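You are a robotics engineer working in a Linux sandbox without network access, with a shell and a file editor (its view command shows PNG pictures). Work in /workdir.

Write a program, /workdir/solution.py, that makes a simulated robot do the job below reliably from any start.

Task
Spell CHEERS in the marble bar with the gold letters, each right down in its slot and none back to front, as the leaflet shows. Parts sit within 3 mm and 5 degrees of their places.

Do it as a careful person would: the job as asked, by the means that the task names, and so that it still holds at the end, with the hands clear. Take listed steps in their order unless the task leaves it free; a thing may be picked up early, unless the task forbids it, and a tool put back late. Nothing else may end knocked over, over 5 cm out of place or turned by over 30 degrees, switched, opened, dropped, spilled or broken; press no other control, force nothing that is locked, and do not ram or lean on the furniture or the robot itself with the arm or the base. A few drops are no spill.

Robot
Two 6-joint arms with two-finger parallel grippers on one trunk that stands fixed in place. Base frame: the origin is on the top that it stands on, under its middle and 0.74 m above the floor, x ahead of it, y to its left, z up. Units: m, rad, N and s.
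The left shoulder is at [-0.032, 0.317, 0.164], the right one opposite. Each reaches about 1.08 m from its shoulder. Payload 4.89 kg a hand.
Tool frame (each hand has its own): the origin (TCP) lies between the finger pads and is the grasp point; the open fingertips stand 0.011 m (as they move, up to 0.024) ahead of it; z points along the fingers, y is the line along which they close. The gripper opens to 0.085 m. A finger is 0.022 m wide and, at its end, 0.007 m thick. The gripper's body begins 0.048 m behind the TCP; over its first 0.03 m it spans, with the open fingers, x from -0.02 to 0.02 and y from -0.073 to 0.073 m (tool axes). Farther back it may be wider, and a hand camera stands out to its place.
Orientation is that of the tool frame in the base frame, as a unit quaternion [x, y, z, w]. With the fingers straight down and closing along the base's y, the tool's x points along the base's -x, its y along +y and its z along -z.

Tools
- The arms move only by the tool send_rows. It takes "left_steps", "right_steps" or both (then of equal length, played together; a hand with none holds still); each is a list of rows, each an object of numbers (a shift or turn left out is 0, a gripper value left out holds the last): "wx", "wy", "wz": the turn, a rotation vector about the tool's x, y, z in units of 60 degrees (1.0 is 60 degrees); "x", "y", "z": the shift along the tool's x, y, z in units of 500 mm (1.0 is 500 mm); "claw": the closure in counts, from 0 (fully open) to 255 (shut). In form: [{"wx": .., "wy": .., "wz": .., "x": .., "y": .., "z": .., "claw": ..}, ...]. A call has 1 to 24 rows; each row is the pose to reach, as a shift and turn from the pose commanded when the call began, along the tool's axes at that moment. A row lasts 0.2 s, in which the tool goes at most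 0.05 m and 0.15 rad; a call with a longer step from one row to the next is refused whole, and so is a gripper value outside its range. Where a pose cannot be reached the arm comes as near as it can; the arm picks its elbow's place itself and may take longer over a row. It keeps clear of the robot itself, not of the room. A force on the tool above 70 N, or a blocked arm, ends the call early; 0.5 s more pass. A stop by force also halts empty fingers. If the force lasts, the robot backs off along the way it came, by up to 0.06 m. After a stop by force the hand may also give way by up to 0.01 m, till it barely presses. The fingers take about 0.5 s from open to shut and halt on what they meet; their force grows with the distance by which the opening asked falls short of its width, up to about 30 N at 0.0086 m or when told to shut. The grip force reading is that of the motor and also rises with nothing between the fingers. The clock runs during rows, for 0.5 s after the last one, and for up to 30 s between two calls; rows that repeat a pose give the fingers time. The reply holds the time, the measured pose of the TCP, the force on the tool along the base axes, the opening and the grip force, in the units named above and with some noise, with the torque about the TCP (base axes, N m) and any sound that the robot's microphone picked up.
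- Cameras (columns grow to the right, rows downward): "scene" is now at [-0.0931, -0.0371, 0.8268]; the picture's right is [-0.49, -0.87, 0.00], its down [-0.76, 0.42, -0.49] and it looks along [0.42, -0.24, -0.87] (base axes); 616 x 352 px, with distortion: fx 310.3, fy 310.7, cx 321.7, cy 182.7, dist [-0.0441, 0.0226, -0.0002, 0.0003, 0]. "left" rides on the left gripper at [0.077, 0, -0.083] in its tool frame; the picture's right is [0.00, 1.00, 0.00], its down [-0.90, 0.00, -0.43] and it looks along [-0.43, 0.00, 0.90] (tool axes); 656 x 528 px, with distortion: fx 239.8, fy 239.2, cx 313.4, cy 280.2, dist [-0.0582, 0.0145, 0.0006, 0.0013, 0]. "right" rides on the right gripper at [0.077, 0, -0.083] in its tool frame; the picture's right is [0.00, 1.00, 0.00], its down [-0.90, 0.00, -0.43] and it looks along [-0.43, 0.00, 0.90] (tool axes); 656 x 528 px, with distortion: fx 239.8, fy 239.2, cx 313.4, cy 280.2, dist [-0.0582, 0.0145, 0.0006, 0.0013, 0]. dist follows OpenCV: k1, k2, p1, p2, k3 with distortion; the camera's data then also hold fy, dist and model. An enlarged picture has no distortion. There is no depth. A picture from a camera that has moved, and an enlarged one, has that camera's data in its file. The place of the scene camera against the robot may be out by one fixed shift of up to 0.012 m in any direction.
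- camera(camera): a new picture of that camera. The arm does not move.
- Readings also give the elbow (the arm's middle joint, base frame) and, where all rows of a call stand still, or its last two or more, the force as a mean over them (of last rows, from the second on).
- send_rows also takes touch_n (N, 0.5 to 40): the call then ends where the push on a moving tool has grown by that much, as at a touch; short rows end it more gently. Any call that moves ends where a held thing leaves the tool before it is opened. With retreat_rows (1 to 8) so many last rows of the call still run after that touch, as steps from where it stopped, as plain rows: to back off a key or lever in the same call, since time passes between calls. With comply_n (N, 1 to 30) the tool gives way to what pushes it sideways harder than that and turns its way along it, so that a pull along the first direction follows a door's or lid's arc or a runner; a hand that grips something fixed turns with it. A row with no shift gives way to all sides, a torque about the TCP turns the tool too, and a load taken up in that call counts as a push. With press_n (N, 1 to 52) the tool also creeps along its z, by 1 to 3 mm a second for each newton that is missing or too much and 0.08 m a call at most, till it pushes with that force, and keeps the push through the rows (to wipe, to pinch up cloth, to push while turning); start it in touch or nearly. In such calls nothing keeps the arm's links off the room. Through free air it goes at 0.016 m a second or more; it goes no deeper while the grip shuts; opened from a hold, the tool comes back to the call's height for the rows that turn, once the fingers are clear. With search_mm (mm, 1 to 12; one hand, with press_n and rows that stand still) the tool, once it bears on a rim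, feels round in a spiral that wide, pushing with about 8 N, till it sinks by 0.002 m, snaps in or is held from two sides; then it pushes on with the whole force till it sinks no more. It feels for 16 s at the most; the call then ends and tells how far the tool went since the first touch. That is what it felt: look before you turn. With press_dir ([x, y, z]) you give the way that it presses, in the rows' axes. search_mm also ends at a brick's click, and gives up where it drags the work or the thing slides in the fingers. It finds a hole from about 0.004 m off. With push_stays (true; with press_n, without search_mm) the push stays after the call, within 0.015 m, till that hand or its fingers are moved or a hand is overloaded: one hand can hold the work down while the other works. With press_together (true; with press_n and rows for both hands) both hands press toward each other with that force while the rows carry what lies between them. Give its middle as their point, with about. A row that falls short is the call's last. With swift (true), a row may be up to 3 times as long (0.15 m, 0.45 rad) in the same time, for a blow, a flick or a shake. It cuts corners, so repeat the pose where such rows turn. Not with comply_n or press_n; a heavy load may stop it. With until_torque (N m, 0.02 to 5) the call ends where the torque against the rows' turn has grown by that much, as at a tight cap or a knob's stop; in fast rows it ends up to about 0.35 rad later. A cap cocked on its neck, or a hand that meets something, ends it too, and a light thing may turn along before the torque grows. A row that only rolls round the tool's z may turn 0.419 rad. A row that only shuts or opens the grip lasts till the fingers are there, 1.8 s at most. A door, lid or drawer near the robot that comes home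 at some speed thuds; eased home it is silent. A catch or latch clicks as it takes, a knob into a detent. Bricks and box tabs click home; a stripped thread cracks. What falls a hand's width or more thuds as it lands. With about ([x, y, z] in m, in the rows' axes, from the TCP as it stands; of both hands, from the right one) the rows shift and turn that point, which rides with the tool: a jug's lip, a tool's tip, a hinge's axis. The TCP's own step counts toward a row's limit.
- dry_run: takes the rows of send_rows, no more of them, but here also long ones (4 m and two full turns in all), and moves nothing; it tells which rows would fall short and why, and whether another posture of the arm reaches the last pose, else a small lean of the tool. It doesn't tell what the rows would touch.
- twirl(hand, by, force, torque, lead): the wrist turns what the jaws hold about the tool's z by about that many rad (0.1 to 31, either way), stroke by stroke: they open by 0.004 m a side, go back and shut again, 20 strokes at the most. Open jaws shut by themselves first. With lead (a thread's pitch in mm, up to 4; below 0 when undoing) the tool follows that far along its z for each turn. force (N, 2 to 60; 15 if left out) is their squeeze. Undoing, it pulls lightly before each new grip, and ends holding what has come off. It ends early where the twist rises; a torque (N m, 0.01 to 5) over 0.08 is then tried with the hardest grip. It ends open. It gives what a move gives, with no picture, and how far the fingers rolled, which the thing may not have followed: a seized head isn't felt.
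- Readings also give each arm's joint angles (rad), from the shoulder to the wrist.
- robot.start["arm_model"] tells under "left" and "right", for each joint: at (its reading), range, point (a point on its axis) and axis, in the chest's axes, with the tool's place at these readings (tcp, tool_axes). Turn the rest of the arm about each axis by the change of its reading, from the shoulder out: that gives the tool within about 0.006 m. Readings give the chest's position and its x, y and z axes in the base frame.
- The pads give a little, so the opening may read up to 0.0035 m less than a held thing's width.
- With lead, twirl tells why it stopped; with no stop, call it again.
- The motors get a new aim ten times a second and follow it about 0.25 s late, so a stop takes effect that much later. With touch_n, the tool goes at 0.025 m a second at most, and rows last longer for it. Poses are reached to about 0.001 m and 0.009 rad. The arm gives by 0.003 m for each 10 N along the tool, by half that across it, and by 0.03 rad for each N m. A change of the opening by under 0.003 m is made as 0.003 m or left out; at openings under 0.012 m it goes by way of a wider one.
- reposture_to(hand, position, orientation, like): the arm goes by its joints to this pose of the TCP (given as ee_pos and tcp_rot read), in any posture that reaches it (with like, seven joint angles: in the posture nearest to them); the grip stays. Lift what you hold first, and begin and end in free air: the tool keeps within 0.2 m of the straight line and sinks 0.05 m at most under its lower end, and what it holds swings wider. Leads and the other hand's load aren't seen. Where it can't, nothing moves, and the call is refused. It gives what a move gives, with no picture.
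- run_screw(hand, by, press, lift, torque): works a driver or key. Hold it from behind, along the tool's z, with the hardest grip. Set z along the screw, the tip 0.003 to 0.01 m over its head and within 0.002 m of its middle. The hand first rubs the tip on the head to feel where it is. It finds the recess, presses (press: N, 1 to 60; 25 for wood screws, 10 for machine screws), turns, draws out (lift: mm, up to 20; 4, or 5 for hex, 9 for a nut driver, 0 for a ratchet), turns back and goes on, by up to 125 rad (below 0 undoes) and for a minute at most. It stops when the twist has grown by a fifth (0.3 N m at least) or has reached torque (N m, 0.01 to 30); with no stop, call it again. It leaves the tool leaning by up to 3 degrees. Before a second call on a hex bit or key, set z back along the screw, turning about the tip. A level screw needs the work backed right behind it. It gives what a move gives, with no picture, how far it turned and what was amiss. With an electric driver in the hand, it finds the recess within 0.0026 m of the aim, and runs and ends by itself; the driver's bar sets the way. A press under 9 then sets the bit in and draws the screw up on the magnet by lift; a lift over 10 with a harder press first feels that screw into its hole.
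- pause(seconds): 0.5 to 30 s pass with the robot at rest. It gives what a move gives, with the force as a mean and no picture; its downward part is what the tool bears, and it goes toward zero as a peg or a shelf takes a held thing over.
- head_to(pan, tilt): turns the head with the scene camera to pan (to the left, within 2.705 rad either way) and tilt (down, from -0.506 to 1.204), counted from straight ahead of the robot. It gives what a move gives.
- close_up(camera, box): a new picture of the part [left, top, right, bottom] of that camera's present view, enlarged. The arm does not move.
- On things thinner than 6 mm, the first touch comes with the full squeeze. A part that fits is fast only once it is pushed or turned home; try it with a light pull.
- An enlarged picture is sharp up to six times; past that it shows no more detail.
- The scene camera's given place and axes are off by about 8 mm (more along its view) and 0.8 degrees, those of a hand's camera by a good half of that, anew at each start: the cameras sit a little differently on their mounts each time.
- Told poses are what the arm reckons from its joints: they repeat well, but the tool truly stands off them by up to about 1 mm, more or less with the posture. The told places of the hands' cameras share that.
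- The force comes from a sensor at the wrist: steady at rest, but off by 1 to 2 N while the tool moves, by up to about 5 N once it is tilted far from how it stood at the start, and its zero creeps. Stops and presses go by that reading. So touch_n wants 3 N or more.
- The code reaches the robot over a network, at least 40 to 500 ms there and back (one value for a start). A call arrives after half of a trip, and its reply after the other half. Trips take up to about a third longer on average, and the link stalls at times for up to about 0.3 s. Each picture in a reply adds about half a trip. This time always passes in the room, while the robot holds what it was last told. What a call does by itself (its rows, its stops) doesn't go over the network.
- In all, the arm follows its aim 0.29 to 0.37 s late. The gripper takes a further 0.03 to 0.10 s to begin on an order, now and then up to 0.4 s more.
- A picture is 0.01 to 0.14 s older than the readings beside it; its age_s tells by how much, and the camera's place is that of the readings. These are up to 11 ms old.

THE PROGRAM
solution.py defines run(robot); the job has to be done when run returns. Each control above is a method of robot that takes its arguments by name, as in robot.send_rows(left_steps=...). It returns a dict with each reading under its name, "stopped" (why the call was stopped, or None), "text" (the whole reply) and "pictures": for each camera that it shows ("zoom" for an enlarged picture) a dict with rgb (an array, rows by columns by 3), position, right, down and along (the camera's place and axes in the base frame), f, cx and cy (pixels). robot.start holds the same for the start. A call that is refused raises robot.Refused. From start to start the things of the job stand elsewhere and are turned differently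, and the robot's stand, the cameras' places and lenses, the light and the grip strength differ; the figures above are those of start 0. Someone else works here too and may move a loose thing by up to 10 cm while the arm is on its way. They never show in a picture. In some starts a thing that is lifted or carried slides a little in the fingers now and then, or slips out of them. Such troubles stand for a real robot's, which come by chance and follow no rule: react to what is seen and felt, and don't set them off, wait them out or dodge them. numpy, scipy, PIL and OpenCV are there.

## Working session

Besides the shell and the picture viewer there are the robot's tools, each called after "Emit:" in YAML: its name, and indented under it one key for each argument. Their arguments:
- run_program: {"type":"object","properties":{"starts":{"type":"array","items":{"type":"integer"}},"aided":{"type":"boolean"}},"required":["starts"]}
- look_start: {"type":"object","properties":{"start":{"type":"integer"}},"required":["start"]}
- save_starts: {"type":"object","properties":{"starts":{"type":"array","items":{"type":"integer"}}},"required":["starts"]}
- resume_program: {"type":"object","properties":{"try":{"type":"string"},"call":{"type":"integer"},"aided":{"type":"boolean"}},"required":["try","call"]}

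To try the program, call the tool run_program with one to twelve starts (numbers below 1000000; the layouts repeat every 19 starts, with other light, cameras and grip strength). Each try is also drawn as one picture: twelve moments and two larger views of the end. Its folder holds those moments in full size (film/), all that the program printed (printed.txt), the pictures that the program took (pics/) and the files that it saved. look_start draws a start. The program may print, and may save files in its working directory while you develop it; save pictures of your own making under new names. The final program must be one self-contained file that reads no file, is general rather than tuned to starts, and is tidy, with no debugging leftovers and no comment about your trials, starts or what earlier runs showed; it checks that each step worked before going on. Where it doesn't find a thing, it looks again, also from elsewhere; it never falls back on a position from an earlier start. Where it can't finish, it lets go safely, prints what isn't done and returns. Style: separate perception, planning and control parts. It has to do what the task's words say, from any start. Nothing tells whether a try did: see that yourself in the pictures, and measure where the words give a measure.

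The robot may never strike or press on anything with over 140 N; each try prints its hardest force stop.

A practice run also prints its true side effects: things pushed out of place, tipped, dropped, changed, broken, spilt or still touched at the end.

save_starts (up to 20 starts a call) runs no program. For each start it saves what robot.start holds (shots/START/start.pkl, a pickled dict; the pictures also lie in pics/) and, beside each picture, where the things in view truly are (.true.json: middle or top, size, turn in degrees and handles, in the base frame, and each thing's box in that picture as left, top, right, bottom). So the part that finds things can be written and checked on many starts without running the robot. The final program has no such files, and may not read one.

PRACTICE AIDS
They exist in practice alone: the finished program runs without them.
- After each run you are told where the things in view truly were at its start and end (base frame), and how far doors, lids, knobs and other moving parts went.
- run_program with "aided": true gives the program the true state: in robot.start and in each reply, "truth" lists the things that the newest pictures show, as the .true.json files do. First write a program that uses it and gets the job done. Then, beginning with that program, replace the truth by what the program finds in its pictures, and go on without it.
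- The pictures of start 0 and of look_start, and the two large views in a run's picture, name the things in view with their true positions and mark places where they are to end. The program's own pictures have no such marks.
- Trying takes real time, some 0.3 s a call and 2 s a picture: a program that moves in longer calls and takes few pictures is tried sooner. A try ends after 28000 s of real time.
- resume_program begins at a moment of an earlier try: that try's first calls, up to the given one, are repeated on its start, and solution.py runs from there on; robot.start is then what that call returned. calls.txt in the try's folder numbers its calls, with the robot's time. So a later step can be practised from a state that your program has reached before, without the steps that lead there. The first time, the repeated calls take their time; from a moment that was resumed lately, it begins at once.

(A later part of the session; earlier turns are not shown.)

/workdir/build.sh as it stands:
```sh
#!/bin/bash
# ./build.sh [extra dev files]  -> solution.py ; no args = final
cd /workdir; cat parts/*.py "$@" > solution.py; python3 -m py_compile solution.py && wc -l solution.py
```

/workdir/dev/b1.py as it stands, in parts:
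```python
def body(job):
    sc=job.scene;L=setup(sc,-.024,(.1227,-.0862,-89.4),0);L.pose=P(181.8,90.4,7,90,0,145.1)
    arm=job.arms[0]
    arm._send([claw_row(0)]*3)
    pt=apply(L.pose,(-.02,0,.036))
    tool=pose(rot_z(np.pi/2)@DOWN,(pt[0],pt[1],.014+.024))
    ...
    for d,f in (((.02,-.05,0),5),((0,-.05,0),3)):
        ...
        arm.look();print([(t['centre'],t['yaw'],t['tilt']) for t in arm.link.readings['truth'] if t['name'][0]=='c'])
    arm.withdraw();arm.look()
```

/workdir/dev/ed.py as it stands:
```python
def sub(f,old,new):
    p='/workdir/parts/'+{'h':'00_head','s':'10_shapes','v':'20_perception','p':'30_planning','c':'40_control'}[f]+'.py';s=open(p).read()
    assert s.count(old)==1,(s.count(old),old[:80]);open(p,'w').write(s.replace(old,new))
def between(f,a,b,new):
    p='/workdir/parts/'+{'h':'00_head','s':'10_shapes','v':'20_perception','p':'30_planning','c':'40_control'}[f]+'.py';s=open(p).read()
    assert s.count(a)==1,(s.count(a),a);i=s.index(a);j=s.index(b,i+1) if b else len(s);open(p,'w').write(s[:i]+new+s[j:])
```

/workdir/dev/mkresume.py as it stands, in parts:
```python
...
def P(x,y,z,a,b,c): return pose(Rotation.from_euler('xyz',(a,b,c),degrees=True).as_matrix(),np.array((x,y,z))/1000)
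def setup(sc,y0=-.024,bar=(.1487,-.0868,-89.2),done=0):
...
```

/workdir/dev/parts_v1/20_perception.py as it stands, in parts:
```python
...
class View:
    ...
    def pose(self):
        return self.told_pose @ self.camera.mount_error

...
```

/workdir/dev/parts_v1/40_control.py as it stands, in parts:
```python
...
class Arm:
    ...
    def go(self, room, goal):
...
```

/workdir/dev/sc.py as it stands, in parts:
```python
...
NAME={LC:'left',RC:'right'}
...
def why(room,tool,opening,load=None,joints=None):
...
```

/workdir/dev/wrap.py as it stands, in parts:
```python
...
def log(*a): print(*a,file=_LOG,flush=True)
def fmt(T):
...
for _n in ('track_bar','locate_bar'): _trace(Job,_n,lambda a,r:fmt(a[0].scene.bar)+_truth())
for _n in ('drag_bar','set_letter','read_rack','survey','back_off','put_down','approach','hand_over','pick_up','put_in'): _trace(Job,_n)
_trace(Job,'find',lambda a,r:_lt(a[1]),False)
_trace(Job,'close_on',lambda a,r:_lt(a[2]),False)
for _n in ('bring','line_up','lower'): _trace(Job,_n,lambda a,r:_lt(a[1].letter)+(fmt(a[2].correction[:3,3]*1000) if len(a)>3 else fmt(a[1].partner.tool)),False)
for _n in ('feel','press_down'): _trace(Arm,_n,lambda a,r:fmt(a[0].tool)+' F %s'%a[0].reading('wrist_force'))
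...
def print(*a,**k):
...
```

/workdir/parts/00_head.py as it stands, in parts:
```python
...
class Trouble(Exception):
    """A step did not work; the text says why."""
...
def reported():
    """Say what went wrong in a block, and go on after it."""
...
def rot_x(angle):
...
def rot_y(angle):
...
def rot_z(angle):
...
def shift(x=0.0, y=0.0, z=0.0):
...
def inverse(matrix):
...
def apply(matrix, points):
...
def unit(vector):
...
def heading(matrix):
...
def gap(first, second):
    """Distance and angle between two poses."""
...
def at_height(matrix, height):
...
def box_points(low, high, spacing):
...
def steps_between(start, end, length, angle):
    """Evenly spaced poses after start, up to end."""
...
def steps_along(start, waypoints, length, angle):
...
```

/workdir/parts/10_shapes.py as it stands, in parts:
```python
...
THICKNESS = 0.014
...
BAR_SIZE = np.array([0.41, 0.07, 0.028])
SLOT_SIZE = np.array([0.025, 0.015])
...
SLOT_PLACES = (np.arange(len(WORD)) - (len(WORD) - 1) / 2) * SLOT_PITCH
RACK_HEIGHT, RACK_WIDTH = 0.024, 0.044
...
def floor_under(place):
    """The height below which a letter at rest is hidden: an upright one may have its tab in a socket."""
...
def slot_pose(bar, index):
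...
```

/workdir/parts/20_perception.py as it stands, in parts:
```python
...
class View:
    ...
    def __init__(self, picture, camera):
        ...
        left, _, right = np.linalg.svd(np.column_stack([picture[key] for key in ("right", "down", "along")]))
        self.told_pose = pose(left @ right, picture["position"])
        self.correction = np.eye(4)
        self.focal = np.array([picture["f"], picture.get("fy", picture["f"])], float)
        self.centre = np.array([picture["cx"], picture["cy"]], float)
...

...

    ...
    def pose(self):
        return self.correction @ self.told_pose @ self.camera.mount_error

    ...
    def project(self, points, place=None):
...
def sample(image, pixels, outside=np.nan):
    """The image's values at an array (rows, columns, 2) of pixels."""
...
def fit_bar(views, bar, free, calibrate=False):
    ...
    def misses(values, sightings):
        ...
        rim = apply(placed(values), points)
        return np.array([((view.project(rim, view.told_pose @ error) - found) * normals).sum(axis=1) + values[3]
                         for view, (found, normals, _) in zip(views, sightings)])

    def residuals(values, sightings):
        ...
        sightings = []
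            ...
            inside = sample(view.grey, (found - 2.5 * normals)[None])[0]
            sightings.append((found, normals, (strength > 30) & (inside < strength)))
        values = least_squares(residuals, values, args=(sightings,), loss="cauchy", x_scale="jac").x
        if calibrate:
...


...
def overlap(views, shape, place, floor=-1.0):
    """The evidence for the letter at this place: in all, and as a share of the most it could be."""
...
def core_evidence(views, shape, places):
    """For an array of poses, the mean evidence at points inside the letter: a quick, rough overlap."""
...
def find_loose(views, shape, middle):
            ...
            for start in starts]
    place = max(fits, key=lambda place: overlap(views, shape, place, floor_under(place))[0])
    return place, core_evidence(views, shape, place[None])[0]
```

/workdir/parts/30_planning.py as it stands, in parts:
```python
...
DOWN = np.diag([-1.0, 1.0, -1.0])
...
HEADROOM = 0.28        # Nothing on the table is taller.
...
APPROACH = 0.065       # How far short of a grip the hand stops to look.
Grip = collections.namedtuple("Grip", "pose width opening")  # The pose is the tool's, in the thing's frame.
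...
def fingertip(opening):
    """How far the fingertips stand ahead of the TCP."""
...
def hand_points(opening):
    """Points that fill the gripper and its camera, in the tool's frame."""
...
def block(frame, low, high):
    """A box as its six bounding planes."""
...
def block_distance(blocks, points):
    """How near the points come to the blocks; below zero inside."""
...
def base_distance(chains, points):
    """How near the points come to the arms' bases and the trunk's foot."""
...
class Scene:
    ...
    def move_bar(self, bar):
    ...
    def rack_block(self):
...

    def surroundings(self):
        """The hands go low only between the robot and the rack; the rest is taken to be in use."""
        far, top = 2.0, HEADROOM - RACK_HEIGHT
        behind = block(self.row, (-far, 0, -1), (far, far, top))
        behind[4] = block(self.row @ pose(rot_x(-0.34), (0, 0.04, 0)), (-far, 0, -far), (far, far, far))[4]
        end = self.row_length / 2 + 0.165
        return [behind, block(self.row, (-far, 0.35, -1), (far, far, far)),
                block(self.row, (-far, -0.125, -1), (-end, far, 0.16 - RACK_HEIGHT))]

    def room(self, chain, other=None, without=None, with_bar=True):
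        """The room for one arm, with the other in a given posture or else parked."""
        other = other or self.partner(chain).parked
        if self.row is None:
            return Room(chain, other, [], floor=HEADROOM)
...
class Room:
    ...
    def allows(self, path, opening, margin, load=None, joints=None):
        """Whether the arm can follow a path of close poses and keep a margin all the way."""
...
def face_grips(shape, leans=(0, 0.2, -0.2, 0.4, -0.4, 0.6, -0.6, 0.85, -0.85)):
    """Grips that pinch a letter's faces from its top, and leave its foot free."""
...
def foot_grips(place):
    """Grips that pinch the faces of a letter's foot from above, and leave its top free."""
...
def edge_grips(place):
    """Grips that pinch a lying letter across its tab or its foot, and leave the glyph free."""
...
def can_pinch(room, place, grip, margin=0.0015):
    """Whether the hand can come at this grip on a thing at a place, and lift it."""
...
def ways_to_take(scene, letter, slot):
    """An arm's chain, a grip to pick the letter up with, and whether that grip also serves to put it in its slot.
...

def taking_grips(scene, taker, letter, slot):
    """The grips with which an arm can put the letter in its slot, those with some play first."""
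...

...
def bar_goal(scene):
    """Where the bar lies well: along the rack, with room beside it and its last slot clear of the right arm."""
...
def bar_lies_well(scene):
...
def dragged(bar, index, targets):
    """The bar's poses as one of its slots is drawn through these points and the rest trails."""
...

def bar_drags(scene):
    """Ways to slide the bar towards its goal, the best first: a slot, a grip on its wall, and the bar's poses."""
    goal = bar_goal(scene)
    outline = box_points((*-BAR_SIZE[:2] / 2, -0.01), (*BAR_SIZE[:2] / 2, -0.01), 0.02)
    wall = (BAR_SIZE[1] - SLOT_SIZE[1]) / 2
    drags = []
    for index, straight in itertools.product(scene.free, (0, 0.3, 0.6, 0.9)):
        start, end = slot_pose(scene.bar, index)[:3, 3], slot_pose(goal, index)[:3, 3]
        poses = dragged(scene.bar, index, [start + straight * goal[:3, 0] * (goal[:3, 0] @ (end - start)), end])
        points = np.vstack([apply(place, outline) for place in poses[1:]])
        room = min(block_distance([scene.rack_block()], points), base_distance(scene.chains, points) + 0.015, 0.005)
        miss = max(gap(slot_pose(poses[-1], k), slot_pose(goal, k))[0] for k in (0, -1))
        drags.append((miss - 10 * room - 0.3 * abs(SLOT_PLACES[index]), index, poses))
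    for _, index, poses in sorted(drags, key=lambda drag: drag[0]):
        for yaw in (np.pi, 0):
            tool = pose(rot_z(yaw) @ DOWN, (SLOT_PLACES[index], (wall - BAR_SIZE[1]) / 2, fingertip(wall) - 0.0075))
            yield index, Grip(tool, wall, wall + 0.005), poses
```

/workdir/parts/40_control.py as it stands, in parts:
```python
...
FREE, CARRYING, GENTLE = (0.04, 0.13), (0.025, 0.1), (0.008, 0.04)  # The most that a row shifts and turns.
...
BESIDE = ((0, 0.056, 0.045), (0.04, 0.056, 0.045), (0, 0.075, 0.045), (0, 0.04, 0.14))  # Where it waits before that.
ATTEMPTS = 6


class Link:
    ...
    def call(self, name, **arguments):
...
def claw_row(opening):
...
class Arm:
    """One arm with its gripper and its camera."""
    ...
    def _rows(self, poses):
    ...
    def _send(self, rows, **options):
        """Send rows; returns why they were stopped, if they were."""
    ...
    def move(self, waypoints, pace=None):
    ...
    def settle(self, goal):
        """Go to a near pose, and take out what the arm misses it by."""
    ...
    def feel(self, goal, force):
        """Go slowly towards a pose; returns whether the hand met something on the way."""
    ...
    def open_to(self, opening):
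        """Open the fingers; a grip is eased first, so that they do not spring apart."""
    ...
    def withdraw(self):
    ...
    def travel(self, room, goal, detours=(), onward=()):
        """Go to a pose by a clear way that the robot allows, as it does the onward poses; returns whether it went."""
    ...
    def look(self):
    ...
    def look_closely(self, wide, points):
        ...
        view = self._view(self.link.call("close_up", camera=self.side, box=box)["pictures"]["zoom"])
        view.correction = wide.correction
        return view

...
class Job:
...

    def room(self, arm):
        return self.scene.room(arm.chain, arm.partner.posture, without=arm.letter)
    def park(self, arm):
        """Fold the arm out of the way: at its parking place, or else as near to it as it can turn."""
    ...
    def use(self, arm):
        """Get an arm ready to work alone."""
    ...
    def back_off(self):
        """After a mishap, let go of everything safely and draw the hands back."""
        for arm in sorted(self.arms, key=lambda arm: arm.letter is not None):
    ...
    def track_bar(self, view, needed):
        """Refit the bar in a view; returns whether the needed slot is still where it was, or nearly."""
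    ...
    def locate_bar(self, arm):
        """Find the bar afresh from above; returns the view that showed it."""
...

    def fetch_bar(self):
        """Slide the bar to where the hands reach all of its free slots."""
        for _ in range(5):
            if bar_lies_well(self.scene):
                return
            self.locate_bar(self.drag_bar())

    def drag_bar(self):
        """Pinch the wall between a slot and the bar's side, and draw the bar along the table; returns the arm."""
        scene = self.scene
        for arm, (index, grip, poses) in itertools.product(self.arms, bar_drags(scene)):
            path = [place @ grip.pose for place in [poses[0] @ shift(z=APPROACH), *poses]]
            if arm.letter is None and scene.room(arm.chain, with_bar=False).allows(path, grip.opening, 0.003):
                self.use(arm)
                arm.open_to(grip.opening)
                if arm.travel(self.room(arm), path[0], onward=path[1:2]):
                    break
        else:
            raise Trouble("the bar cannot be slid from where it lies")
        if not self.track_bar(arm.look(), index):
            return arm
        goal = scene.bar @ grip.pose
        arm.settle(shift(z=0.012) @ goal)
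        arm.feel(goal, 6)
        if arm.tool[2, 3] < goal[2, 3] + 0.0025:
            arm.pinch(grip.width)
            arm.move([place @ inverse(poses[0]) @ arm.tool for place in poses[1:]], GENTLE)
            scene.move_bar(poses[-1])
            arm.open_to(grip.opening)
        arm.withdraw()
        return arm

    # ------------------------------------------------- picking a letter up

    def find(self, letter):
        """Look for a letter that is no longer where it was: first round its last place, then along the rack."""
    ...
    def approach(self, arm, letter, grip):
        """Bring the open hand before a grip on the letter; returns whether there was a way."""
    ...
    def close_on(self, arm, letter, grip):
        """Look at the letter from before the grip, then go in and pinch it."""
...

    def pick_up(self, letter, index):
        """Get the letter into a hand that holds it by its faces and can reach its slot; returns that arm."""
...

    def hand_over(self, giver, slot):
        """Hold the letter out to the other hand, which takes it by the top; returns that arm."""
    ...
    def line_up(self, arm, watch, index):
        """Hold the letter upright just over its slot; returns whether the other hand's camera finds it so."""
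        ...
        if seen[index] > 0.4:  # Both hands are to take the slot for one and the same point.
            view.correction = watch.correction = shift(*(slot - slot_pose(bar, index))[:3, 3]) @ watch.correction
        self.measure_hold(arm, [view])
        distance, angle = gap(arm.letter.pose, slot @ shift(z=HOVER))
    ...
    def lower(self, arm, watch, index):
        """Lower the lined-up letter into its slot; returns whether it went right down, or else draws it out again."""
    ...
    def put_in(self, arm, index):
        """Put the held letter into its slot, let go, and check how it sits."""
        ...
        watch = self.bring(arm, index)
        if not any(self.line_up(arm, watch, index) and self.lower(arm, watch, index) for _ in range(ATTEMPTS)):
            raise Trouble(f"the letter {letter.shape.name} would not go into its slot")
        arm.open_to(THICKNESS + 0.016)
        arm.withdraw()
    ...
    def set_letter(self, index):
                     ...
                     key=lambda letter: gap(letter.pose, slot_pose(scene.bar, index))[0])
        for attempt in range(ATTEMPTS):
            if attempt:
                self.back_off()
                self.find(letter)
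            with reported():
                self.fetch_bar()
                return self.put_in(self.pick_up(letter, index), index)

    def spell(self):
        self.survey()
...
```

Emit:
resume_program:
  try: "018_start16"
  call: 119
  aided: true

```text
start 16: the program ran to its end; ended at 270 s after 10 calls; force stops 1, the hardest at 70 N; side effects: none; picture: runs/022_start16/film.png
truly, at the start (base frame, m): marble bar middle [0.185, -0.313, 0.014], turned -89.0 degrees; c-shaped letter middle [0.29, -0.48, 0.054], turned -90.0 degrees; h-shaped letter middle [0.29, -0.556, 0.055], turned -90.0 degrees; e-shaped letter middle [0.29, -0.024, 0.055], turned -90.0 degrees; e-shaped letter middle [0.29, -0.328, 0.055], turned 90.0 degrees; r-shaped letter middle [0.29, -0.176, 0.055], turned -90.0 degrees; s-shaped letter middle [0.29, -0.1, 0.054], turned 90.0 degrees; t-shaped letter middle [0.29, -0.252, 0.055], turned -90.0 degrees; flute bowl middle [0.24, 0.202, 0.076], turned -90.0 degrees; flute bowl middle [0.285, 0.274, 0.076], turned -90.0 degrees
truly, at the end (base frame, m): marble bar middle [0.123, -0.086, 0.014], turned -89.0 degrees; c-shaped letter middle [0.178, 0.147, 0.027], turned 91.0 degrees; h-shaped letter middle [0.29, -0.556, 0.055], turned -90.0 degrees; e-shaped letter middle [0.29, -0.024, 0.055], turned -90.0 degrees; e-shaped letter middle [0.29, -0.328, 0.055], turned 90.0 degrees; r-shaped letter middle [0.29, -0.176, 0.055], turned -90.0 degrees; s-shaped letter middle [0.29, -0.1, 0.054], turned 90.0 degrees; flute bowl middle [0.24, 0.202, 0.076], turned -90.0 degrees; t-shaped letter middle [0.29, -0.252, 0.055], turned -90.0 degrees; flute bowl middle [0.195, 0.276, 0.076], turned -90.0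 degrees; flute bowl middle [0.285, 0.274, 0.076], turned -90.0 degrees; o-shaped letter middle [0.29, -0.404, 0.054], turned -90.0 degrees; sign leaflet middle [0.584, -0.396, 0.133], turned -96.0 degrees
(219.0 108.2 34.1 | 179.7 -0.0 -90.2) [ 0.   0.  -0.4]
stopped in row 10 (left hand): the force on the tool passed its limit at 70 N (the readings are from after the stop); the commanded pose is now the measured one (232.0 75.0 23.9 | 179.7 -0.0 -90.2) [-0.1  0.2  0.7]
[([0.178, 0.147, 0.027], 91.0, 93)]
None (232.5 25.0 24.0 | 179.7 -0.0 -90.2) [-0.4  0.5 -0.7]
[([0.178, 0.147, 0.027], 91.0, 93)]
```

```bash
cd /workdir
cat > dev/e1.py <<'E'
exec(open('/workdir/dev/ed.py').read())
sub('v','''        return np.array([((view.project(rim, view.told_pose @ error) - found) * normals).sum(axis=1) + values[3]
                         for view, (found, normals, _) in zip(views, sightings)])
''','''        return np.array([((view.project(rim, view.told_pose @ error) - found) * normals).sum(axis=1) + values[3]
                         for view, (found, normals, _) in zip(views, sightings)])
''')
sub('v','''        self.told_pose = pose(left @ right, picture["position"])
        self.correction = np.eye(4)
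''','''        self.told_pose = pose(left @ right, picture["position"])
''')
sub('v','return self.correction @ self.told_pose @ self.camera.mount_error','return self.told_pose @ self.camera.mount_error')
sub('v','''            sightings.append((found, normals, (strength > 30) & (inside < strength)))
''','''            covered = sample(view.gold, (found + 2.5 * normals)[None])[0] > 0.5
            sightings.append((found, normals, (strength > 30) & (inside < strength) & ~covered))
''')
sub('c','''        view.correction = wide.correction
''','''        view.told_pose[:3, 3] = wide.told_pose[:3, 3]
''')
sub('c','''            view.correction = watch.correction = shift(*(slot - slot_pose(bar, index))[:3, 3]) @ watch.correction
''','''            for each in (view, watch):
                each.told_pose[:3, 3] += (slot - slot_pose(bar, index))[:3, 3]
''')
sub('c','''        if not any(self.line_up(arm, watch, index) and self.lower(arm, watch, index) for _ in range(ATTEMPTS)):
            raise Trouble(f"the letter {letter.shape.name} would not go into its slot")
''','''        bar = self.scene.bar
        for aside in SEARCH:
            self.scene.move_bar(bar @ shift(y=aside))
            if any(self.line_up(arm, watch, index) for _ in range(3)) and self.lower(arm, watch, index):
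                break
        else:
            raise Trouble(f"the letter {letter.shape.name} would not go into its slot")
''')
sub('c','ATTEMPTS = 6\n','SEARCH = (0, -0.0015, 0.0015, 0, -0.003, 0.003)  # How far to the side of where it was seen a slot is tried.\nATTEMPTS = 10\n')
# --- bar
between('p','def bar_drags(scene):',None,'''def bar_drags(scene):
    """Ways to slide the bar nearer to its goal, the best first: a slot, a loose grip on its wall, and the bar's poses."""
    goal = bar_goal(scene)
    outline = box_points((*-BAR_SIZE[:2] / 2, -0.01), (*BAR_SIZE[:2] / 2, -0.01), 0.02)
    wall = (BAR_SIZE[1] - SLOT_SIZE[1]) / 2

    def miss(bar):
        return sum(gap(slot_pose(bar, index), slot_pose(goal, index))[0] for index in (0, -1))

    drags = []
    for index, straight in itertools.product(scene.free, (0, 0.3, 0.6, 0.9)):
        start, end = slot_pose(scene.bar, index)[:3, 3], slot_pose(goal, index)[:3, 3]
        poses = dragged(scene.bar, index, [start + straight * goal[:3, 0] * (goal[:3, 0] @ (end - start)), end])
        points = np.vstack([apply(place, outline) for place in poses[1:]])
        room = min(block_distance([scene.rack_block()], points), base_distance(scene.chains, points) + 0.015, 0.003)
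        if miss(poses[-1]) < miss(scene.bar) - 0.005:
            drags.append((miss(poses[-1]) - 10 * room - 0.3 * abs(SLOT_PLACES[index]), index, poses))
    for _, index, poses in sorted(drags, key=lambda drag: drag[0]):
        for side, yaw in itertools.product((-1, 1), (np.pi, 0)):
            middle = (SLOT_PLACES[index], side * (BAR_SIZE[1] - wall) / 2, fingertip(wall) - 0.0075)
            yield index, Grip(pose(rot_z(yaw) @ DOWN, middle), wall, wall + 0.005), poses
''')
between('c','    def fetch_bar(self):','    # ------------------------------------------------- picking','''    def fetch_bar(self):
        """Slide the bar to where the hands reach all of its free slots, or as near to there as it will go."""
        for _ in range(5):
            if bar_lies_well(self.scene) or not self.drag_bar():
                return

    def drag_bar(self):
        """Put a finger in a slot and one beside the bar, and draw it along; returns whether there was a way to."""
        scene = self.scene
        for arm, (index, grip, poses) in itertools.product(self.arms, bar_drags(scene)):
            path = [place @ grip.pose for place in [poses[0] @ shift(z=APPROACH), *poses]]
            if arm.letter is None and scene.room(arm.chain, with_bar=False).allows(path, grip.opening, 0.003):
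                self.use(arm)
                arm.open_to(grip.opening)
                if arm.travel(self.room(arm), path[0], onward=path[1:2]):
                    break
        else:
            return False
        if self.track_bar(arm.look(), index):
            goal = scene.bar @ grip.pose
            arm.settle(shift(z=0.012) @ goal)
            arm.feel(goal, 6)
            if arm.tool[2, 3] < goal[2, 3] + 0.0025:
                arm.move([place @ inverse(poses[0]) @ arm.tool for place in poses[1:]], GENTLE)
                scene.move_bar(poses[-1])
            arm.withdraw()
        self.locate_bar(arm)
        return True

''')
# --- keep-out follows a letter behind the rack
between('p','    def surroundings(self):','    def room(self','''    def surroundings(self):
        """The hands go low only between the robot and the rack, or a letter behind it; the rest may be in use."""
        far, top = 2.0, HEADROOM - RACK_HEIGHT
        slope = self.row @ pose(rot_x(-0.34), (0, 0.04, 0))
        free = max([0] + [apply(inverse(slope) @ letter.pose, letter.shape.skin)[:, 1].max() + 0.015
                          for letter in self.letters])
        behind = block(self.row, (-far, 0, -1), (far, far, top))
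        behind[4] = block(slope, (-far, free, -far), (far, far, far))[4]
        end = self.row_length / 2 + 0.165
        return [behind, block(self.row, (-far, 0.35, -1), (far, far, far)),
                block(self.row, (-far, -0.125, -1), (-end, far, 0.16 - RACK_HEIGHT))]

''')
sub('p','def taking_grips(','''def pushing_places(letter, direction):
    """Poses from which the shut fingers push the letter this way: just clear of it, and in line with its middle."""
    points = hand_points(0)[hand_points(0)[:, 2] > -0.07]
    middle = apply(letter.pose, letter.shape.core.mean(axis=0))
    frame = pose(rot_z(np.arctan2(direction[1], direction[0])), middle * (1, 1, 0))

    def distance(tool):
        return letter.shape.distance(apply(inverse(letter.pose) @ tool, points)).min()

    for aside, level, along, yaw in itertools.product((0, 0.008, -0.008, 0.016, -0.016), (0, BAR_SIZE[2]),
                                                      np.arange(0.04, -0.08, -0.004), np.arange(4) * np.pi / 2):
        tool = frame @ pose(rot_z(yaw) @ DOWN, (along, aside, level + 0.004 + fingertip(0)))
        if distance(tool) > 0.0035 and distance(shift(*0.008 * direction) @ tool) < 0.001:
            yield tool


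def shoves(scene, letter):
    """Ways to push a letter into the open, the best first: an arm's chain, and the hand's first and last pose."""
    rooms = [scene.room(chain, without=letter) for chain in scene.chains]
    skin = apply(letter.pose, letter.shape.skin)
    grips = [*face_grips(letter.shape), *foot_grips(letter.pose), *edge_grips(letter.pose)]

    def space(step):
        return min(block_distance(rooms[0].blocks, skin + step), base_distance(scene.chains, skin + step), 0.03)

    def pinchable(step):
        return any(can_pinch(room, shift(*step) @ letter.pose, grip, 0.006) for room in rooms for grip in grips)

    steps = [length * rot_z(heading(scene.row) + angle)[:, 0]
             for angle in np.arange(16) * np.pi / 8 for length in (0.03, 0.06, 0.1, 0.16)]
    steps = [step for step in steps
             if min(space(share * step) for share in np.linspace(0, 1, 8)) > min(space(0), 0) - 0.001]
    steps.sort(key=lambda step: 0.1 * np.linalg.norm(step) - space(step))
    for step in itertools.chain(filter(pinchable, steps), steps):
        for start, room in itertools.product(pushing_places(letter, unit(step)), rooms):
            end = shift(*step + 0.006 * unit(step)) @ start
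            if room.allows([start, start @ shift(z=-APPROACH), *steps_between(start, end, 0.01, 1)], 0, 0.002):
                yield room.chain, start, end


def taking_grips(''')
between('c','    def pick_up(self','    def hand_over','''    def pick_up(self, letter, index, tried):
        """Get the letter into a hand that holds it by its faces and can reach its slot; returns that arm, or None.

        tried holds the hand's poses in earlier attempts, which are not taken again.
        """
        slot = slot_pose(self.scene.bar, index)
        for chain, grip, direct in ways_to_take(self.scene, letter, slot):
            arm = self.arms[self.scene.chains.index(chain)]
            if all(np.any(np.greater(gap(letter.pose @ grip.pose, tool), (0.005, 0.15))) for tool in tried):
                self.use(arm)
                if self.approach(arm, letter, grip):
                    break
        else:
            return None
        tried.append(letter.pose @ grip.pose)
        self.close_on(arm, letter, grip)
        arm.letter, arm.hold = letter, inverse(arm.tool) @ letter.pose
        arm.move([shift(z=0.024) @ arm.tool], GENTLE)
        arm.move([shift(z=0.028) @ arm.tool])
        return arm if direct else self.hand_over(arm, slot)

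    def shove(self, letter):
        """Push a letter that cannot be pinched out into the open; returns whether there was a way to."""
        for chain, start, end in itertools.islice(shoves(self.scene, letter), 30):
            arm = self.arms[self.scene.chains.index(chain)]
            self.use(arm)
            arm.open_to(0)
            if arm.travel(self.room(arm), start @ shift(z=-APPROACH), onward=[start, end]):
                arm.feel(start, 4)
                first = arm.tool
                arm.feel(at_height(end, first[2, 3]), 8)
                letter.pose = shift(*(arm.tool - first)[:3, 3]) @ letter.pose
                arm.withdraw()
                return True
        return False

''')
between('c','        for attempt in range(ATTEMPTS):\n            if attempt:','    def spell','''        tried = []
        for attempt in range(ATTEMPTS):
            if attempt:
                self.back_off()
                self.find(letter)
            with reported():
                self.fetch_bar()
                arm = self.pick_up(letter, index, tried)
                if arm is not None:
                    return self.put_in(arm, index)
                if not self.shove(letter):
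                    break
        raise Trouble(f"the letter {letter.shape.name} could not be got into its slot")

''')
sub('c','''        """After a mishap, let go of everything safely and draw the hands back."""''','''        """Let go of everything safely, draw the hands back and park them."""''')
sub('c','''                    arm.withdraw()

    # ---------------------------------------------------------- the survey''','''                    arm.withdraw()
        for arm in sorted(self.arms, key=lambda arm: -arm.tool[2, 3]):
            with reported():
                self.park(arm)

    # ---------------------------------------------------------- the survey''')
sub('c','''        self.back_off()
        for arm in sorted(self.arms, key=lambda arm: -arm.tool[2, 3]):
            with reported():
                self.park(arm)
        for index in self.scene.free:''','''        self.back_off()
        for index in self.scene.free:''')
E
python3 dev/e1.py
sed -i "s/(fmt(a\[2\].correction\[:3,3\]\*1000) if len(a)>3/(fmt(a[2].told_pose[:3,3]*1000)+fmt(a[0].scene.bar) if len(a)>3/; s/'pick_up','put_in')/'pick_up','put_in','shove')/" dev/wrap.py
python3 dev/t12.py | cut -c1-170 | sed -n '10p;14p;16p;18p'
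cat > dev/t14.py <<'E'
exec(open('/workdir/dev/sc.py').read())
L=setup(-.024,(.1227,-.0862,-89.4),0);L.pose=P(181.8,90.4,7,90,0,145.1);t=time.time()
for ch,a,b in itertools.islice(shoves(sc,L),3): print(NAME[ch],fmt(a),fmt(b),time.time()-t)
E
python3 dev/t14.py
```

```text
9 [0.211, -0.251, 0.014] -85.0  l0 (163.2 -82.8 28.0 | 0.0 0.0 -76.6) l5 (128.6 -87.3 28.0 | 0.0 0.0 -91.3)
13 [0.223, -0.279, 0.014] -89.0  l0 (164.7 -82.4 28.0 | 0.0 0.0 -76.1) l5 (128.8 -87.3 28.0 | 0.0 0.0 -91.3)
15 [0.184, -0.243, 0.014] -81.0  l3 (124.7 -87.3 28.0 | 0.0 0.0 -89.4)
17 [0.217, -0.308, 0.014] -89.0  l0 (160.8 -83.4 28.0 | 0.0 0.0 -77.5) l5 (128.4 -87.3 28.0 | 0.0 0.0 -91.2)
```

```bash
cd /workdir; cat > dev/t14.py <<'E'
exec(open('/workdir/dev/sc.py').read())
L=setup(-.024,(.1227,-.0862,-89.4),0);L.pose=P(181.8,90.4,7,90,0,145.1);t=time.time()
room=sc.room(LC,without=L)
for st in itertools.islice(pushing_places(L,np.array([0,-1.,0])),8): print(fmt(st),why(room,st,0))
print(hand_points(0)[:,2].max(),len(hand_points(0)))
E
python3 dev/t14.py
```

```text
(199.7 129.7 28.0 | 180.0 0.0 180.0) base 0.090 limbs 0.482 self 0.120 oh 0.799 pts -0.027 floor 0.004 limbs -0.004 hands 0.861
(199.7 129.7 28.0 | 180.0 0.0 -0.0) base 0.123 limbs 0.482 self 0.153 oh 0.799 pts -0.027 floor 0.004 limbs -0.004 hands 0.860
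(199.7 177.7 28.0 | 180.0 0.0 90.0) base 0.098 limbs 0.524 self 0.094 oh 0.841 pts -0.051 floor 0.004 limbs -0.022 hands 0.900
(199.7 177.7 28.0 | 180.0 0.0 180.0) base 0.122 limbs 0.524 self 0.067 oh 0.841 pts -0.054 floor 0.004 limbs -0.022 hands 0.903
(199.7 177.7 28.0 | -180.0 0.0 -90.0) base 0.134 limbs 0.524 self 0.096 oh 0.841 pts -0.050 floor 0.004 limbs -0.022 hands 0.865
(199.7 177.7 28.0 | 180.0 0.0 -0.0) base 0.122 limbs 0.524 self 0.103 oh 0.841 pts -0.054 floor 0.004 limbs -0.022 hands 0.900
(207.7 177.7 28.0 | 180.0 0.0 90.0) base 0.103 limbs 0.524 self 0.100 oh 0.844 pts -0.051 floor 0.004 limbs -0.022 hands 0.903
(207.7 177.7 28.0 | 180.0 0.0 180.0) base 0.126 limbs 0.524 self 0.070 oh 0.844 pts -0.062 floor 0.004 limbs -0.022 hands 0.906
0.024 772
```

```bash
cd /workdir; cat > dev/e2.py <<'E'
exec(open('/workdir/dev/ed.py').read())
between('p','def pushing_places','def shoves','''def pushing_places(letter, direction):
    """Poses from which the shut fingers push the letter this way: just clear of it, and in line with its middle."""
    points = hand_points(0)[hand_points(0)[:, 2] > -0.07]
    margins = np.where(points[:, 2] > fingertip(0) - 0.007, 0.003, 0.0005)
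    middle = apply(letter.pose, letter.shape.core.mean(axis=0))
    frame = pose(rot_z(np.arctan2(direction[1], direction[0])), middle * (1, 1, 0))

    def distances(tool):
        return letter.shape.distance(apply(inverse(letter.pose) @ tool, points))

    for lean, aside, level, along, yaw in itertools.product((0, 0.35), (0, 0.008, -0.008, 0.016, -0.016), (0, BAR_SIZE[2]),
                                                            np.arange(0.04, -0.08, -0.003), np.arange(4) * np.pi / 2):
        tool = frame @ pose(rot_y(lean) @ rot_z(yaw) @ DOWN, (along, aside, level + 0.007)) @ shift(z=-fingertip(0))
        if np.all(distances(tool) > margins) and distances(shift(*0.007 * direction) @ tool).min() < 0:
            yield tool


''')
sub('v','''    place = max(fits, key=lambda place: overlap(views, shape, place, floor_under(place))[0])
    return place, core_evidence(views, shape, place[None])[0]''','''    place = max(fits, key=lambda place: overlap(views, shape, place, floor_under(place))[0])
    evidence = core_evidence(views, shape, place[None])[0]
    if abs(place[2, 1]) > 0.995 and place[2, 3] < THICKNESS:  # It lies flat on the table.
        place = pose(rot_z(heading(place)) @ rot_x(np.sign(place[2, 1]) * np.pi / 2), (*place[:2, 3], THICKNESS / 2))
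    return place, evidence''')
E
python3 dev/e2.py
cat > dev/t14.py <<'E'
exec(open('/workdir/dev/sc.py').read())
L=setup(-.024,(.1227,-.0862,-89.4),0);L.pose=P(181.8,90.4,7,90,0,145.1);t=time.time()
for ch,a,b in itertools.islice(shoves(sc,L),3): print(NAME[ch],fmt(a),fmt(b),time.time()-t)
E
python3 dev/t14.py
```

```text
left (173.0 125.1 29.5 | 159.9 0.0 -135.0) (198.5 99.6 29.5 | 159.9 0.0 -135.0) 2.7308425903320312
right (173.0 125.1 29.5 | 159.9 0.0 -135.0) (198.5 99.6 29.5 | 159.9 0.0 -135.0) 2.7400288581848145
left (170.9 127.2 29.5 | 159.9 0.0 -135.0) (196.3 101.7 29.5 | 159.9 0.0 -135.0) 2.7571818828582764
```

```bash
cd /workdir; cat > dev/drop.py <<'E'

# ---- DEV ONLY: let each letter fall once ----
_DROP={'done':set(),'n':0,'rng':None,'plan':None}
SEED=1
_play0=Arm._play
def _playd(self,waypoints,pace,**options):
    D=_DROP
    if D['rng'] is None: D['rng']=np.random.default_rng([SEED,int(self.link.robot.start['pictures']['left']['f']*100)])
    L=self.letter
    if L is not None and id(L) not in D['done']:
        if D['plan'] is None or D['plan'][0] is not L:
            D['plan']=(L,D['rng'].choice([2,3,4,5],p=[.08,.64,.08,.2]),D['rng'].random());D['n']=0
        D['n']+=1
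        if D['n']>=D['plan'][1]:
            D['done'].add(id(L))
            steps=steps_along(self.tool,waypoints,*pace)+waypoints[-1:]
            k=int(D['plan'][2]*len(steps));steps=(steps+steps[-1:]*3)[:k+3]
            while len(steps)>24: self._send(self._rows(steps[:20]));steps=steps[20:]
            rows=self._rows(steps)
            for r in rows[-3:]: r.update(claw_row(.02))
            self.link.call('send_rows',**{self.side+'_steps':rows})
            log('DROP',L.shape.name,D['plan'][1:],fmt(self.tool))
            self._send([claw_row(0)]*3)
    return _play0(self,waypoints,pace,**options)
Arm._play=_playd
E
./build.sh dev/wrap.py dev/drop.py
```

```text
1847 solution.py
```

Emit:
run_program:
  starts: [2,3,5,9]
  aided: true

```text
start 2: the program ran to its end; ended at 1219 s after 625 calls; force stops 0; side effects: none; picture: runs/023_start2/film.png
truly, at the start (base frame, m): marble bar middle [0.179, -0.249, 0.014], turned -92.0 degrees; c-shaped letter middle [0.29, -0.48, 0.054], turned -90.0 degrees; h-shaped letter middle [0.29, -0.556, 0.055], turned -90.0 degrees; e-shaped letter middle [0.29, -0.024, 0.055], turned -90.0 degrees; e-shaped letter middle [0.29, -0.328, 0.055], turned 90.0 degrees; r-shaped letter middle [0.29, -0.176, 0.055], turned -90.0 degrees; s-shaped letter middle [0.29, -0.1, 0.054], turned 90.0 degrees; sign leaflet middle [0.443, -0.288, 0.133], turned -98.0 degrees; t-shaped letter middle [0.29, -0.252, 0.055], turned -90.0 degrees; flute bowl middle [0.24, 0.202, 0.076], turned -90.0 degrees; flute bowl middle [0.285, 0.274, 0.076], turned -90.0 degrees; o-shaped letter middle [0.29, -0.404, 0.054], turned -90.0 degrees
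truly, at the end (base frame, m): marble bar middle [0.124, -0.086, 0.014], turned -89.0 degrees; c-shaped letter middle [0.122, 0.079, 0.058], turned -89.0 degrees; h-shaped letter middle [0.164, -0.344, 0.007], turned -151.0 degrees; e-shaped letter middle [0.124, -0.053, 0.059], turned -89.0 degrees; e-shaped letter middle [0.125, -0.119, 0.059], turned -89.0 degrees; r-shaped letter middle [0.126, -0.184, 0.059], turned -89.0 degrees; s-shaped letter middle [0.126, -0.251, 0.058], turned -89.0 degrees; sign leaflet middle [0.443, -0.288, 0.133], turned -98.0 degrees; flute leaflet middle [0.539, 0.47, 0.133], turned -90.0 degrees; t-shaped letter middle [0.29, -0.252, 0.055], turned -90.0 degrees; flute bowl middle [0.285, 0.274, 0.076], turned -90.0 degrees; o-shaped letter middle [0.29, -0.404, 0.054], turned -90.0 degrees; flute bowl middle [0.24, 0.202, 0.076], turned -90.0 degrees; flute bowl middle [0.195, 0.276, 0.076], turned -90.0 degrees
Trouble: the letter C slipped out of the fingers.
Trouble: the letter H slipped out of the fingers.
Trouble: the letter H could not be got into its slot.
Trouble: the letter E slipped out of the fingers.
Trouble: the letter R slipped out of the fingers.
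solution.py:1757: UserWarning: Gimbal lock detected. Setting third angle to zero since it is not possible to uniquely determine all angles.
  if isinstance(T,(tuple,list)): return '['+' '.join(map(fmt,T[:8]))+']'
Trouble: the letter S slipped out of the fingers.
Not done: the letter H is not in slot 2.

start 3: the program ran to its end; ended at 973 s after 538 calls; force stops 0; side effects: none; picture: runs/023_start3/film.png
truly, at the start (base frame, m): marble bar middle [0.193, -0.301, 0.014], turned -85.0 degrees; c-shaped letter middle [0.29, -0.48, 0.054], turned -90.0 degrees; h-shaped letter middle [0.29, -0.556, 0.055], turned -90.0 degrees; e-shaped letter middle [0.29, -0.024, 0.055], turned -90.0 degrees; e-shaped letter middle [0.29, -0.328, 0.055], turned 90.0 degrees; r-shaped letter middle [0.29, -0.176, 0.055], turned -90.0 degrees; s-shaped letter middle [0.29, -0.1, 0.054], turned 90.0 degrees; sign leaflet middle [0.484, -0.246, 0.133], turned -77.0 degrees; t-shaped letter middle [0.29, -0.252, 0.055], turned -90.0 degrees; flute bowl middle [0.24, 0.202, 0.076], turned -90.0 degrees; flute bowl middle [0.285, 0.274, 0.076], turned -90.0 degrees
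truly, at the end (base frame, m): marble bar middle [0.124, -0.086, 0.014], turned -89.0 degrees; c-shaped letter middle [0.12, 0.079, 0.058], turned -88.0 degrees; h-shaped letter middle [0.179, -0.358, 0.007], turned -147.0 degrees; e-shaped letter middle [0.123, -0.053, 0.059], turned -89.0 degrees; e-shaped letter middle [0.125, -0.119, 0.059], turned -88.0 degrees; r-shaped letter middle [0.126, -0.185, 0.059], turned -89.0 degrees; s-shaped letter middle [0.128, -0.251, 0.058], turned -88.0 degrees; sign leaflet middle [0.484, -0.246, 0.133], turned -77.0 degrees; flute leaflet middle [0.539, 0.47, 0.133], turned -90.0 degrees; t-shaped letter middle [0.29, -0.252, 0.055], turned -90.0 degrees; flute bowl middle [0.285, 0.274, 0.076], turned -90.0 degrees; o-shaped letter middle [0.29, -0.404, 0.054], turned -90.0 degrees; flute bowl middle [0.24, 0.202, 0.076], turned -90.0 degrees; flute bowl middle [0.195, 0.276, 0.076], turned -90.0 degrees
Trouble: the letter H slipped out of the fingers.
Trouble: the letter H could not be got into its slot.
Trouble: the letter E slipped out of the fingers.
Trouble: the letter R slipped out of the fingers.
solution.py:1757: UserWarning: Gimbal lock detected. Setting third angle to zero since it is not possible to uniquely determine all angles.
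  if isinstance(T,(tuple,list)): return '['+' '.join(map(fmt,T[:8]))+']'
Trouble: the letter S slipped out of the fingers.
Not done: the letter H is not in slot 2.

start 5: the program ran to its end; ended at 1392 s after 679 calls; force stops 0; side effects: none; picture: runs/023_start5/film.png
truly, at the start (base frame, m): marble bar middle [0.203, -0.253, 0.014], turned -87.0 degrees; c-shaped letter middle [0.29, -0.48, 0.054], turned -90.0 degrees; h-shaped letter middle [0.29, -0.556, 0.055], turned -90.0 degrees; e-shaped letter middle [0.29, -0.024, 0.055], turned -90.0 degrees; e-shaped letter middle [0.29, -0.328, 0.055], turned 90.0 degrees; r-shaped letter middle [0.29, -0.176, 0.055], turned -90.0 degrees; s-shaped letter middle [0.29, -0.1, 0.054], turned 90.0 degrees; t-shaped letter middle [0.29, -0.252, 0.055], turned -90.0 degrees; flute bowl middle [0.24, 0.202, 0.076], turned -90.0 degrees; sign leaflet middle [0.446, -0.382, 0.133], turned -93.0 degrees; flute bowl middle [0.285, 0.274, 0.076], turned -90.0 degrees
truly, at the end (base frame, m): marble bar middle [0.124, -0.086, 0.014], turned -89.0 degrees; c-shaped letter middle [0.12, 0.079, 0.058], turned -89.0 degrees; h-shaped letter middle [0.122, 0.013, 0.059], turned -89.0 degrees; e-shaped letter middle [0.123, -0.053, 0.059], turned -89.0 degrees; e-shaped letter middle [0.125, -0.119, 0.059], turned -89.0 degrees; r-shaped letter middle [0.127, -0.185, 0.059], turned -89.0 degrees; s-shaped letter middle [0.128, -0.251, 0.058], turned -89.0 degrees; sign leaflet middle [0.446, -0.382, 0.133], turned -93.0 degrees; t-shaped letter middle [0.29, -0.252, 0.055], turned -88.0 degrees; flute leaflet middle [0.539, 0.47, 0.133], turned -90.0 degrees; flute bowl middle [0.285,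 0.274, 0.076], turned -90.0 degrees; o-shaped letter middle [0.29, -0.404, 0.054], turned -90.0 degrees; flute bowl middle [0.24, 0.202, 0.076], turned -90.0 degrees; flute bowl middle [0.195, 0.276, 0.076], turned -90.0 degrees
Trouble: the letter H slipped out of the fingers.
Trouble: the right arm has no clear way to its parking place.
Trouble: the right arm has no clear way to its parking place.
Trouble: the letter E slipped out of the fingers.
solution.py:1757: UserWarning: Gimbal lock detected. Setting third angle to zero since it is not possible to uniquely determine all angles.
  if isinstance(T,(tuple,list)): return '['+' '.join(map(fmt,T[:8]))+']'
Trouble: the letter R slipped out of the fingers.
Trouble: the letter S slipped out of the fingers.

start 9: the program ran to its end; ended at 1096 s after 585 calls; force stops 0; side effects: none; picture: runs/023_start9/film.png
truly, at the start (base frame, m): marble bar middle [0.211, -0.251, 0.014], turned -85.0 degrees; c-shaped letter middle [0.29, -0.48, 0.054], turned -90.0 degrees; h-shaped letter middle [0.29, -0.556, 0.055], turned -90.0 degrees; e-shaped letter middle [0.29, -0.024, 0.055], turned -90.0 degrees; e-shaped letter middle [0.29, -0.328, 0.055], turned 90.0 degrees; r-shaped letter middle [0.29, -0.176, 0.055], turned -90.0 degrees; s-shaped letter middle [0.29, -0.1, 0.054], turned 90.0 degrees; t-shaped letter middle [0.29, -0.252, 0.055], turned -90.0 degrees; sign leaflet middle [0.536, -0.425, 0.133], turned -88.0 degrees; o-shaped letter middle [0.29, -0.404, 0.054], turned -90.0 degrees; flute bowl middle [0.24, 0.202, 0.076], turned -90.0 degrees
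truly, at the end (base frame, m): marble bar middle [0.124, -0.086, 0.014], turned -89.0 degrees; c-shaped letter middle [0.119, 0.079, 0.058], turned -88.0 degrees; h-shaped letter middle [0.156, -0.345, 0.007], turned -143.0 degrees; e-shaped letter middle [0.122, -0.053, 0.059], turned -89.0 degrees; e-shaped letter middle [0.124, -0.119, 0.059], turned -90.0 degrees; r-shaped letter middle [0.126, -0.185, 0.059], turned -89.0 degrees; s-shaped letter middle [0.128, -0.251, 0.058], turned -89.0 degrees; flute leaflet middle [0.539, 0.47, 0.133], turned -90.0 degrees; t-shaped letter middle [0.29, -0.252, 0.055], turned -90.0 degrees; sign leaflet middle [0.536, -0.425, 0.133], turned -88.0 degrees; flute bowl middle [0.285, 0.274, 0.076], turned -90.0 degrees; o-shaped letter middle [0.29, -0.404, 0.054], turned -90.0 degrees; flute bowl middle [0.24, 0.202, 0.076], turned -90.0 degrees; flute bowl middle [0.195, 0.276, 0.076], turned -90.0 degrees
Trouble: the letter H slipped out of the fingers.
Trouble: the letter H could not be got into its slot.
Trouble: the letter E slipped out of the fingers.
Trouble: there is no room to put the letter E in as it is held.
Trouble: the letter R slipped out of the fingers.
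solution.py:1757: UserWarning: Gimbal lock detected. Setting third angle to zero since it is not possible to uniquely determine all angles.
  if isinstance(T,(tuple,list)): return '['+' '.join(map(fmt,T[:8]))+']'
Trouble: the letter R is not where it was.
Trouble: the letter S slipped out of the fingers.
Not done: the letter H is not in slot 2.
```

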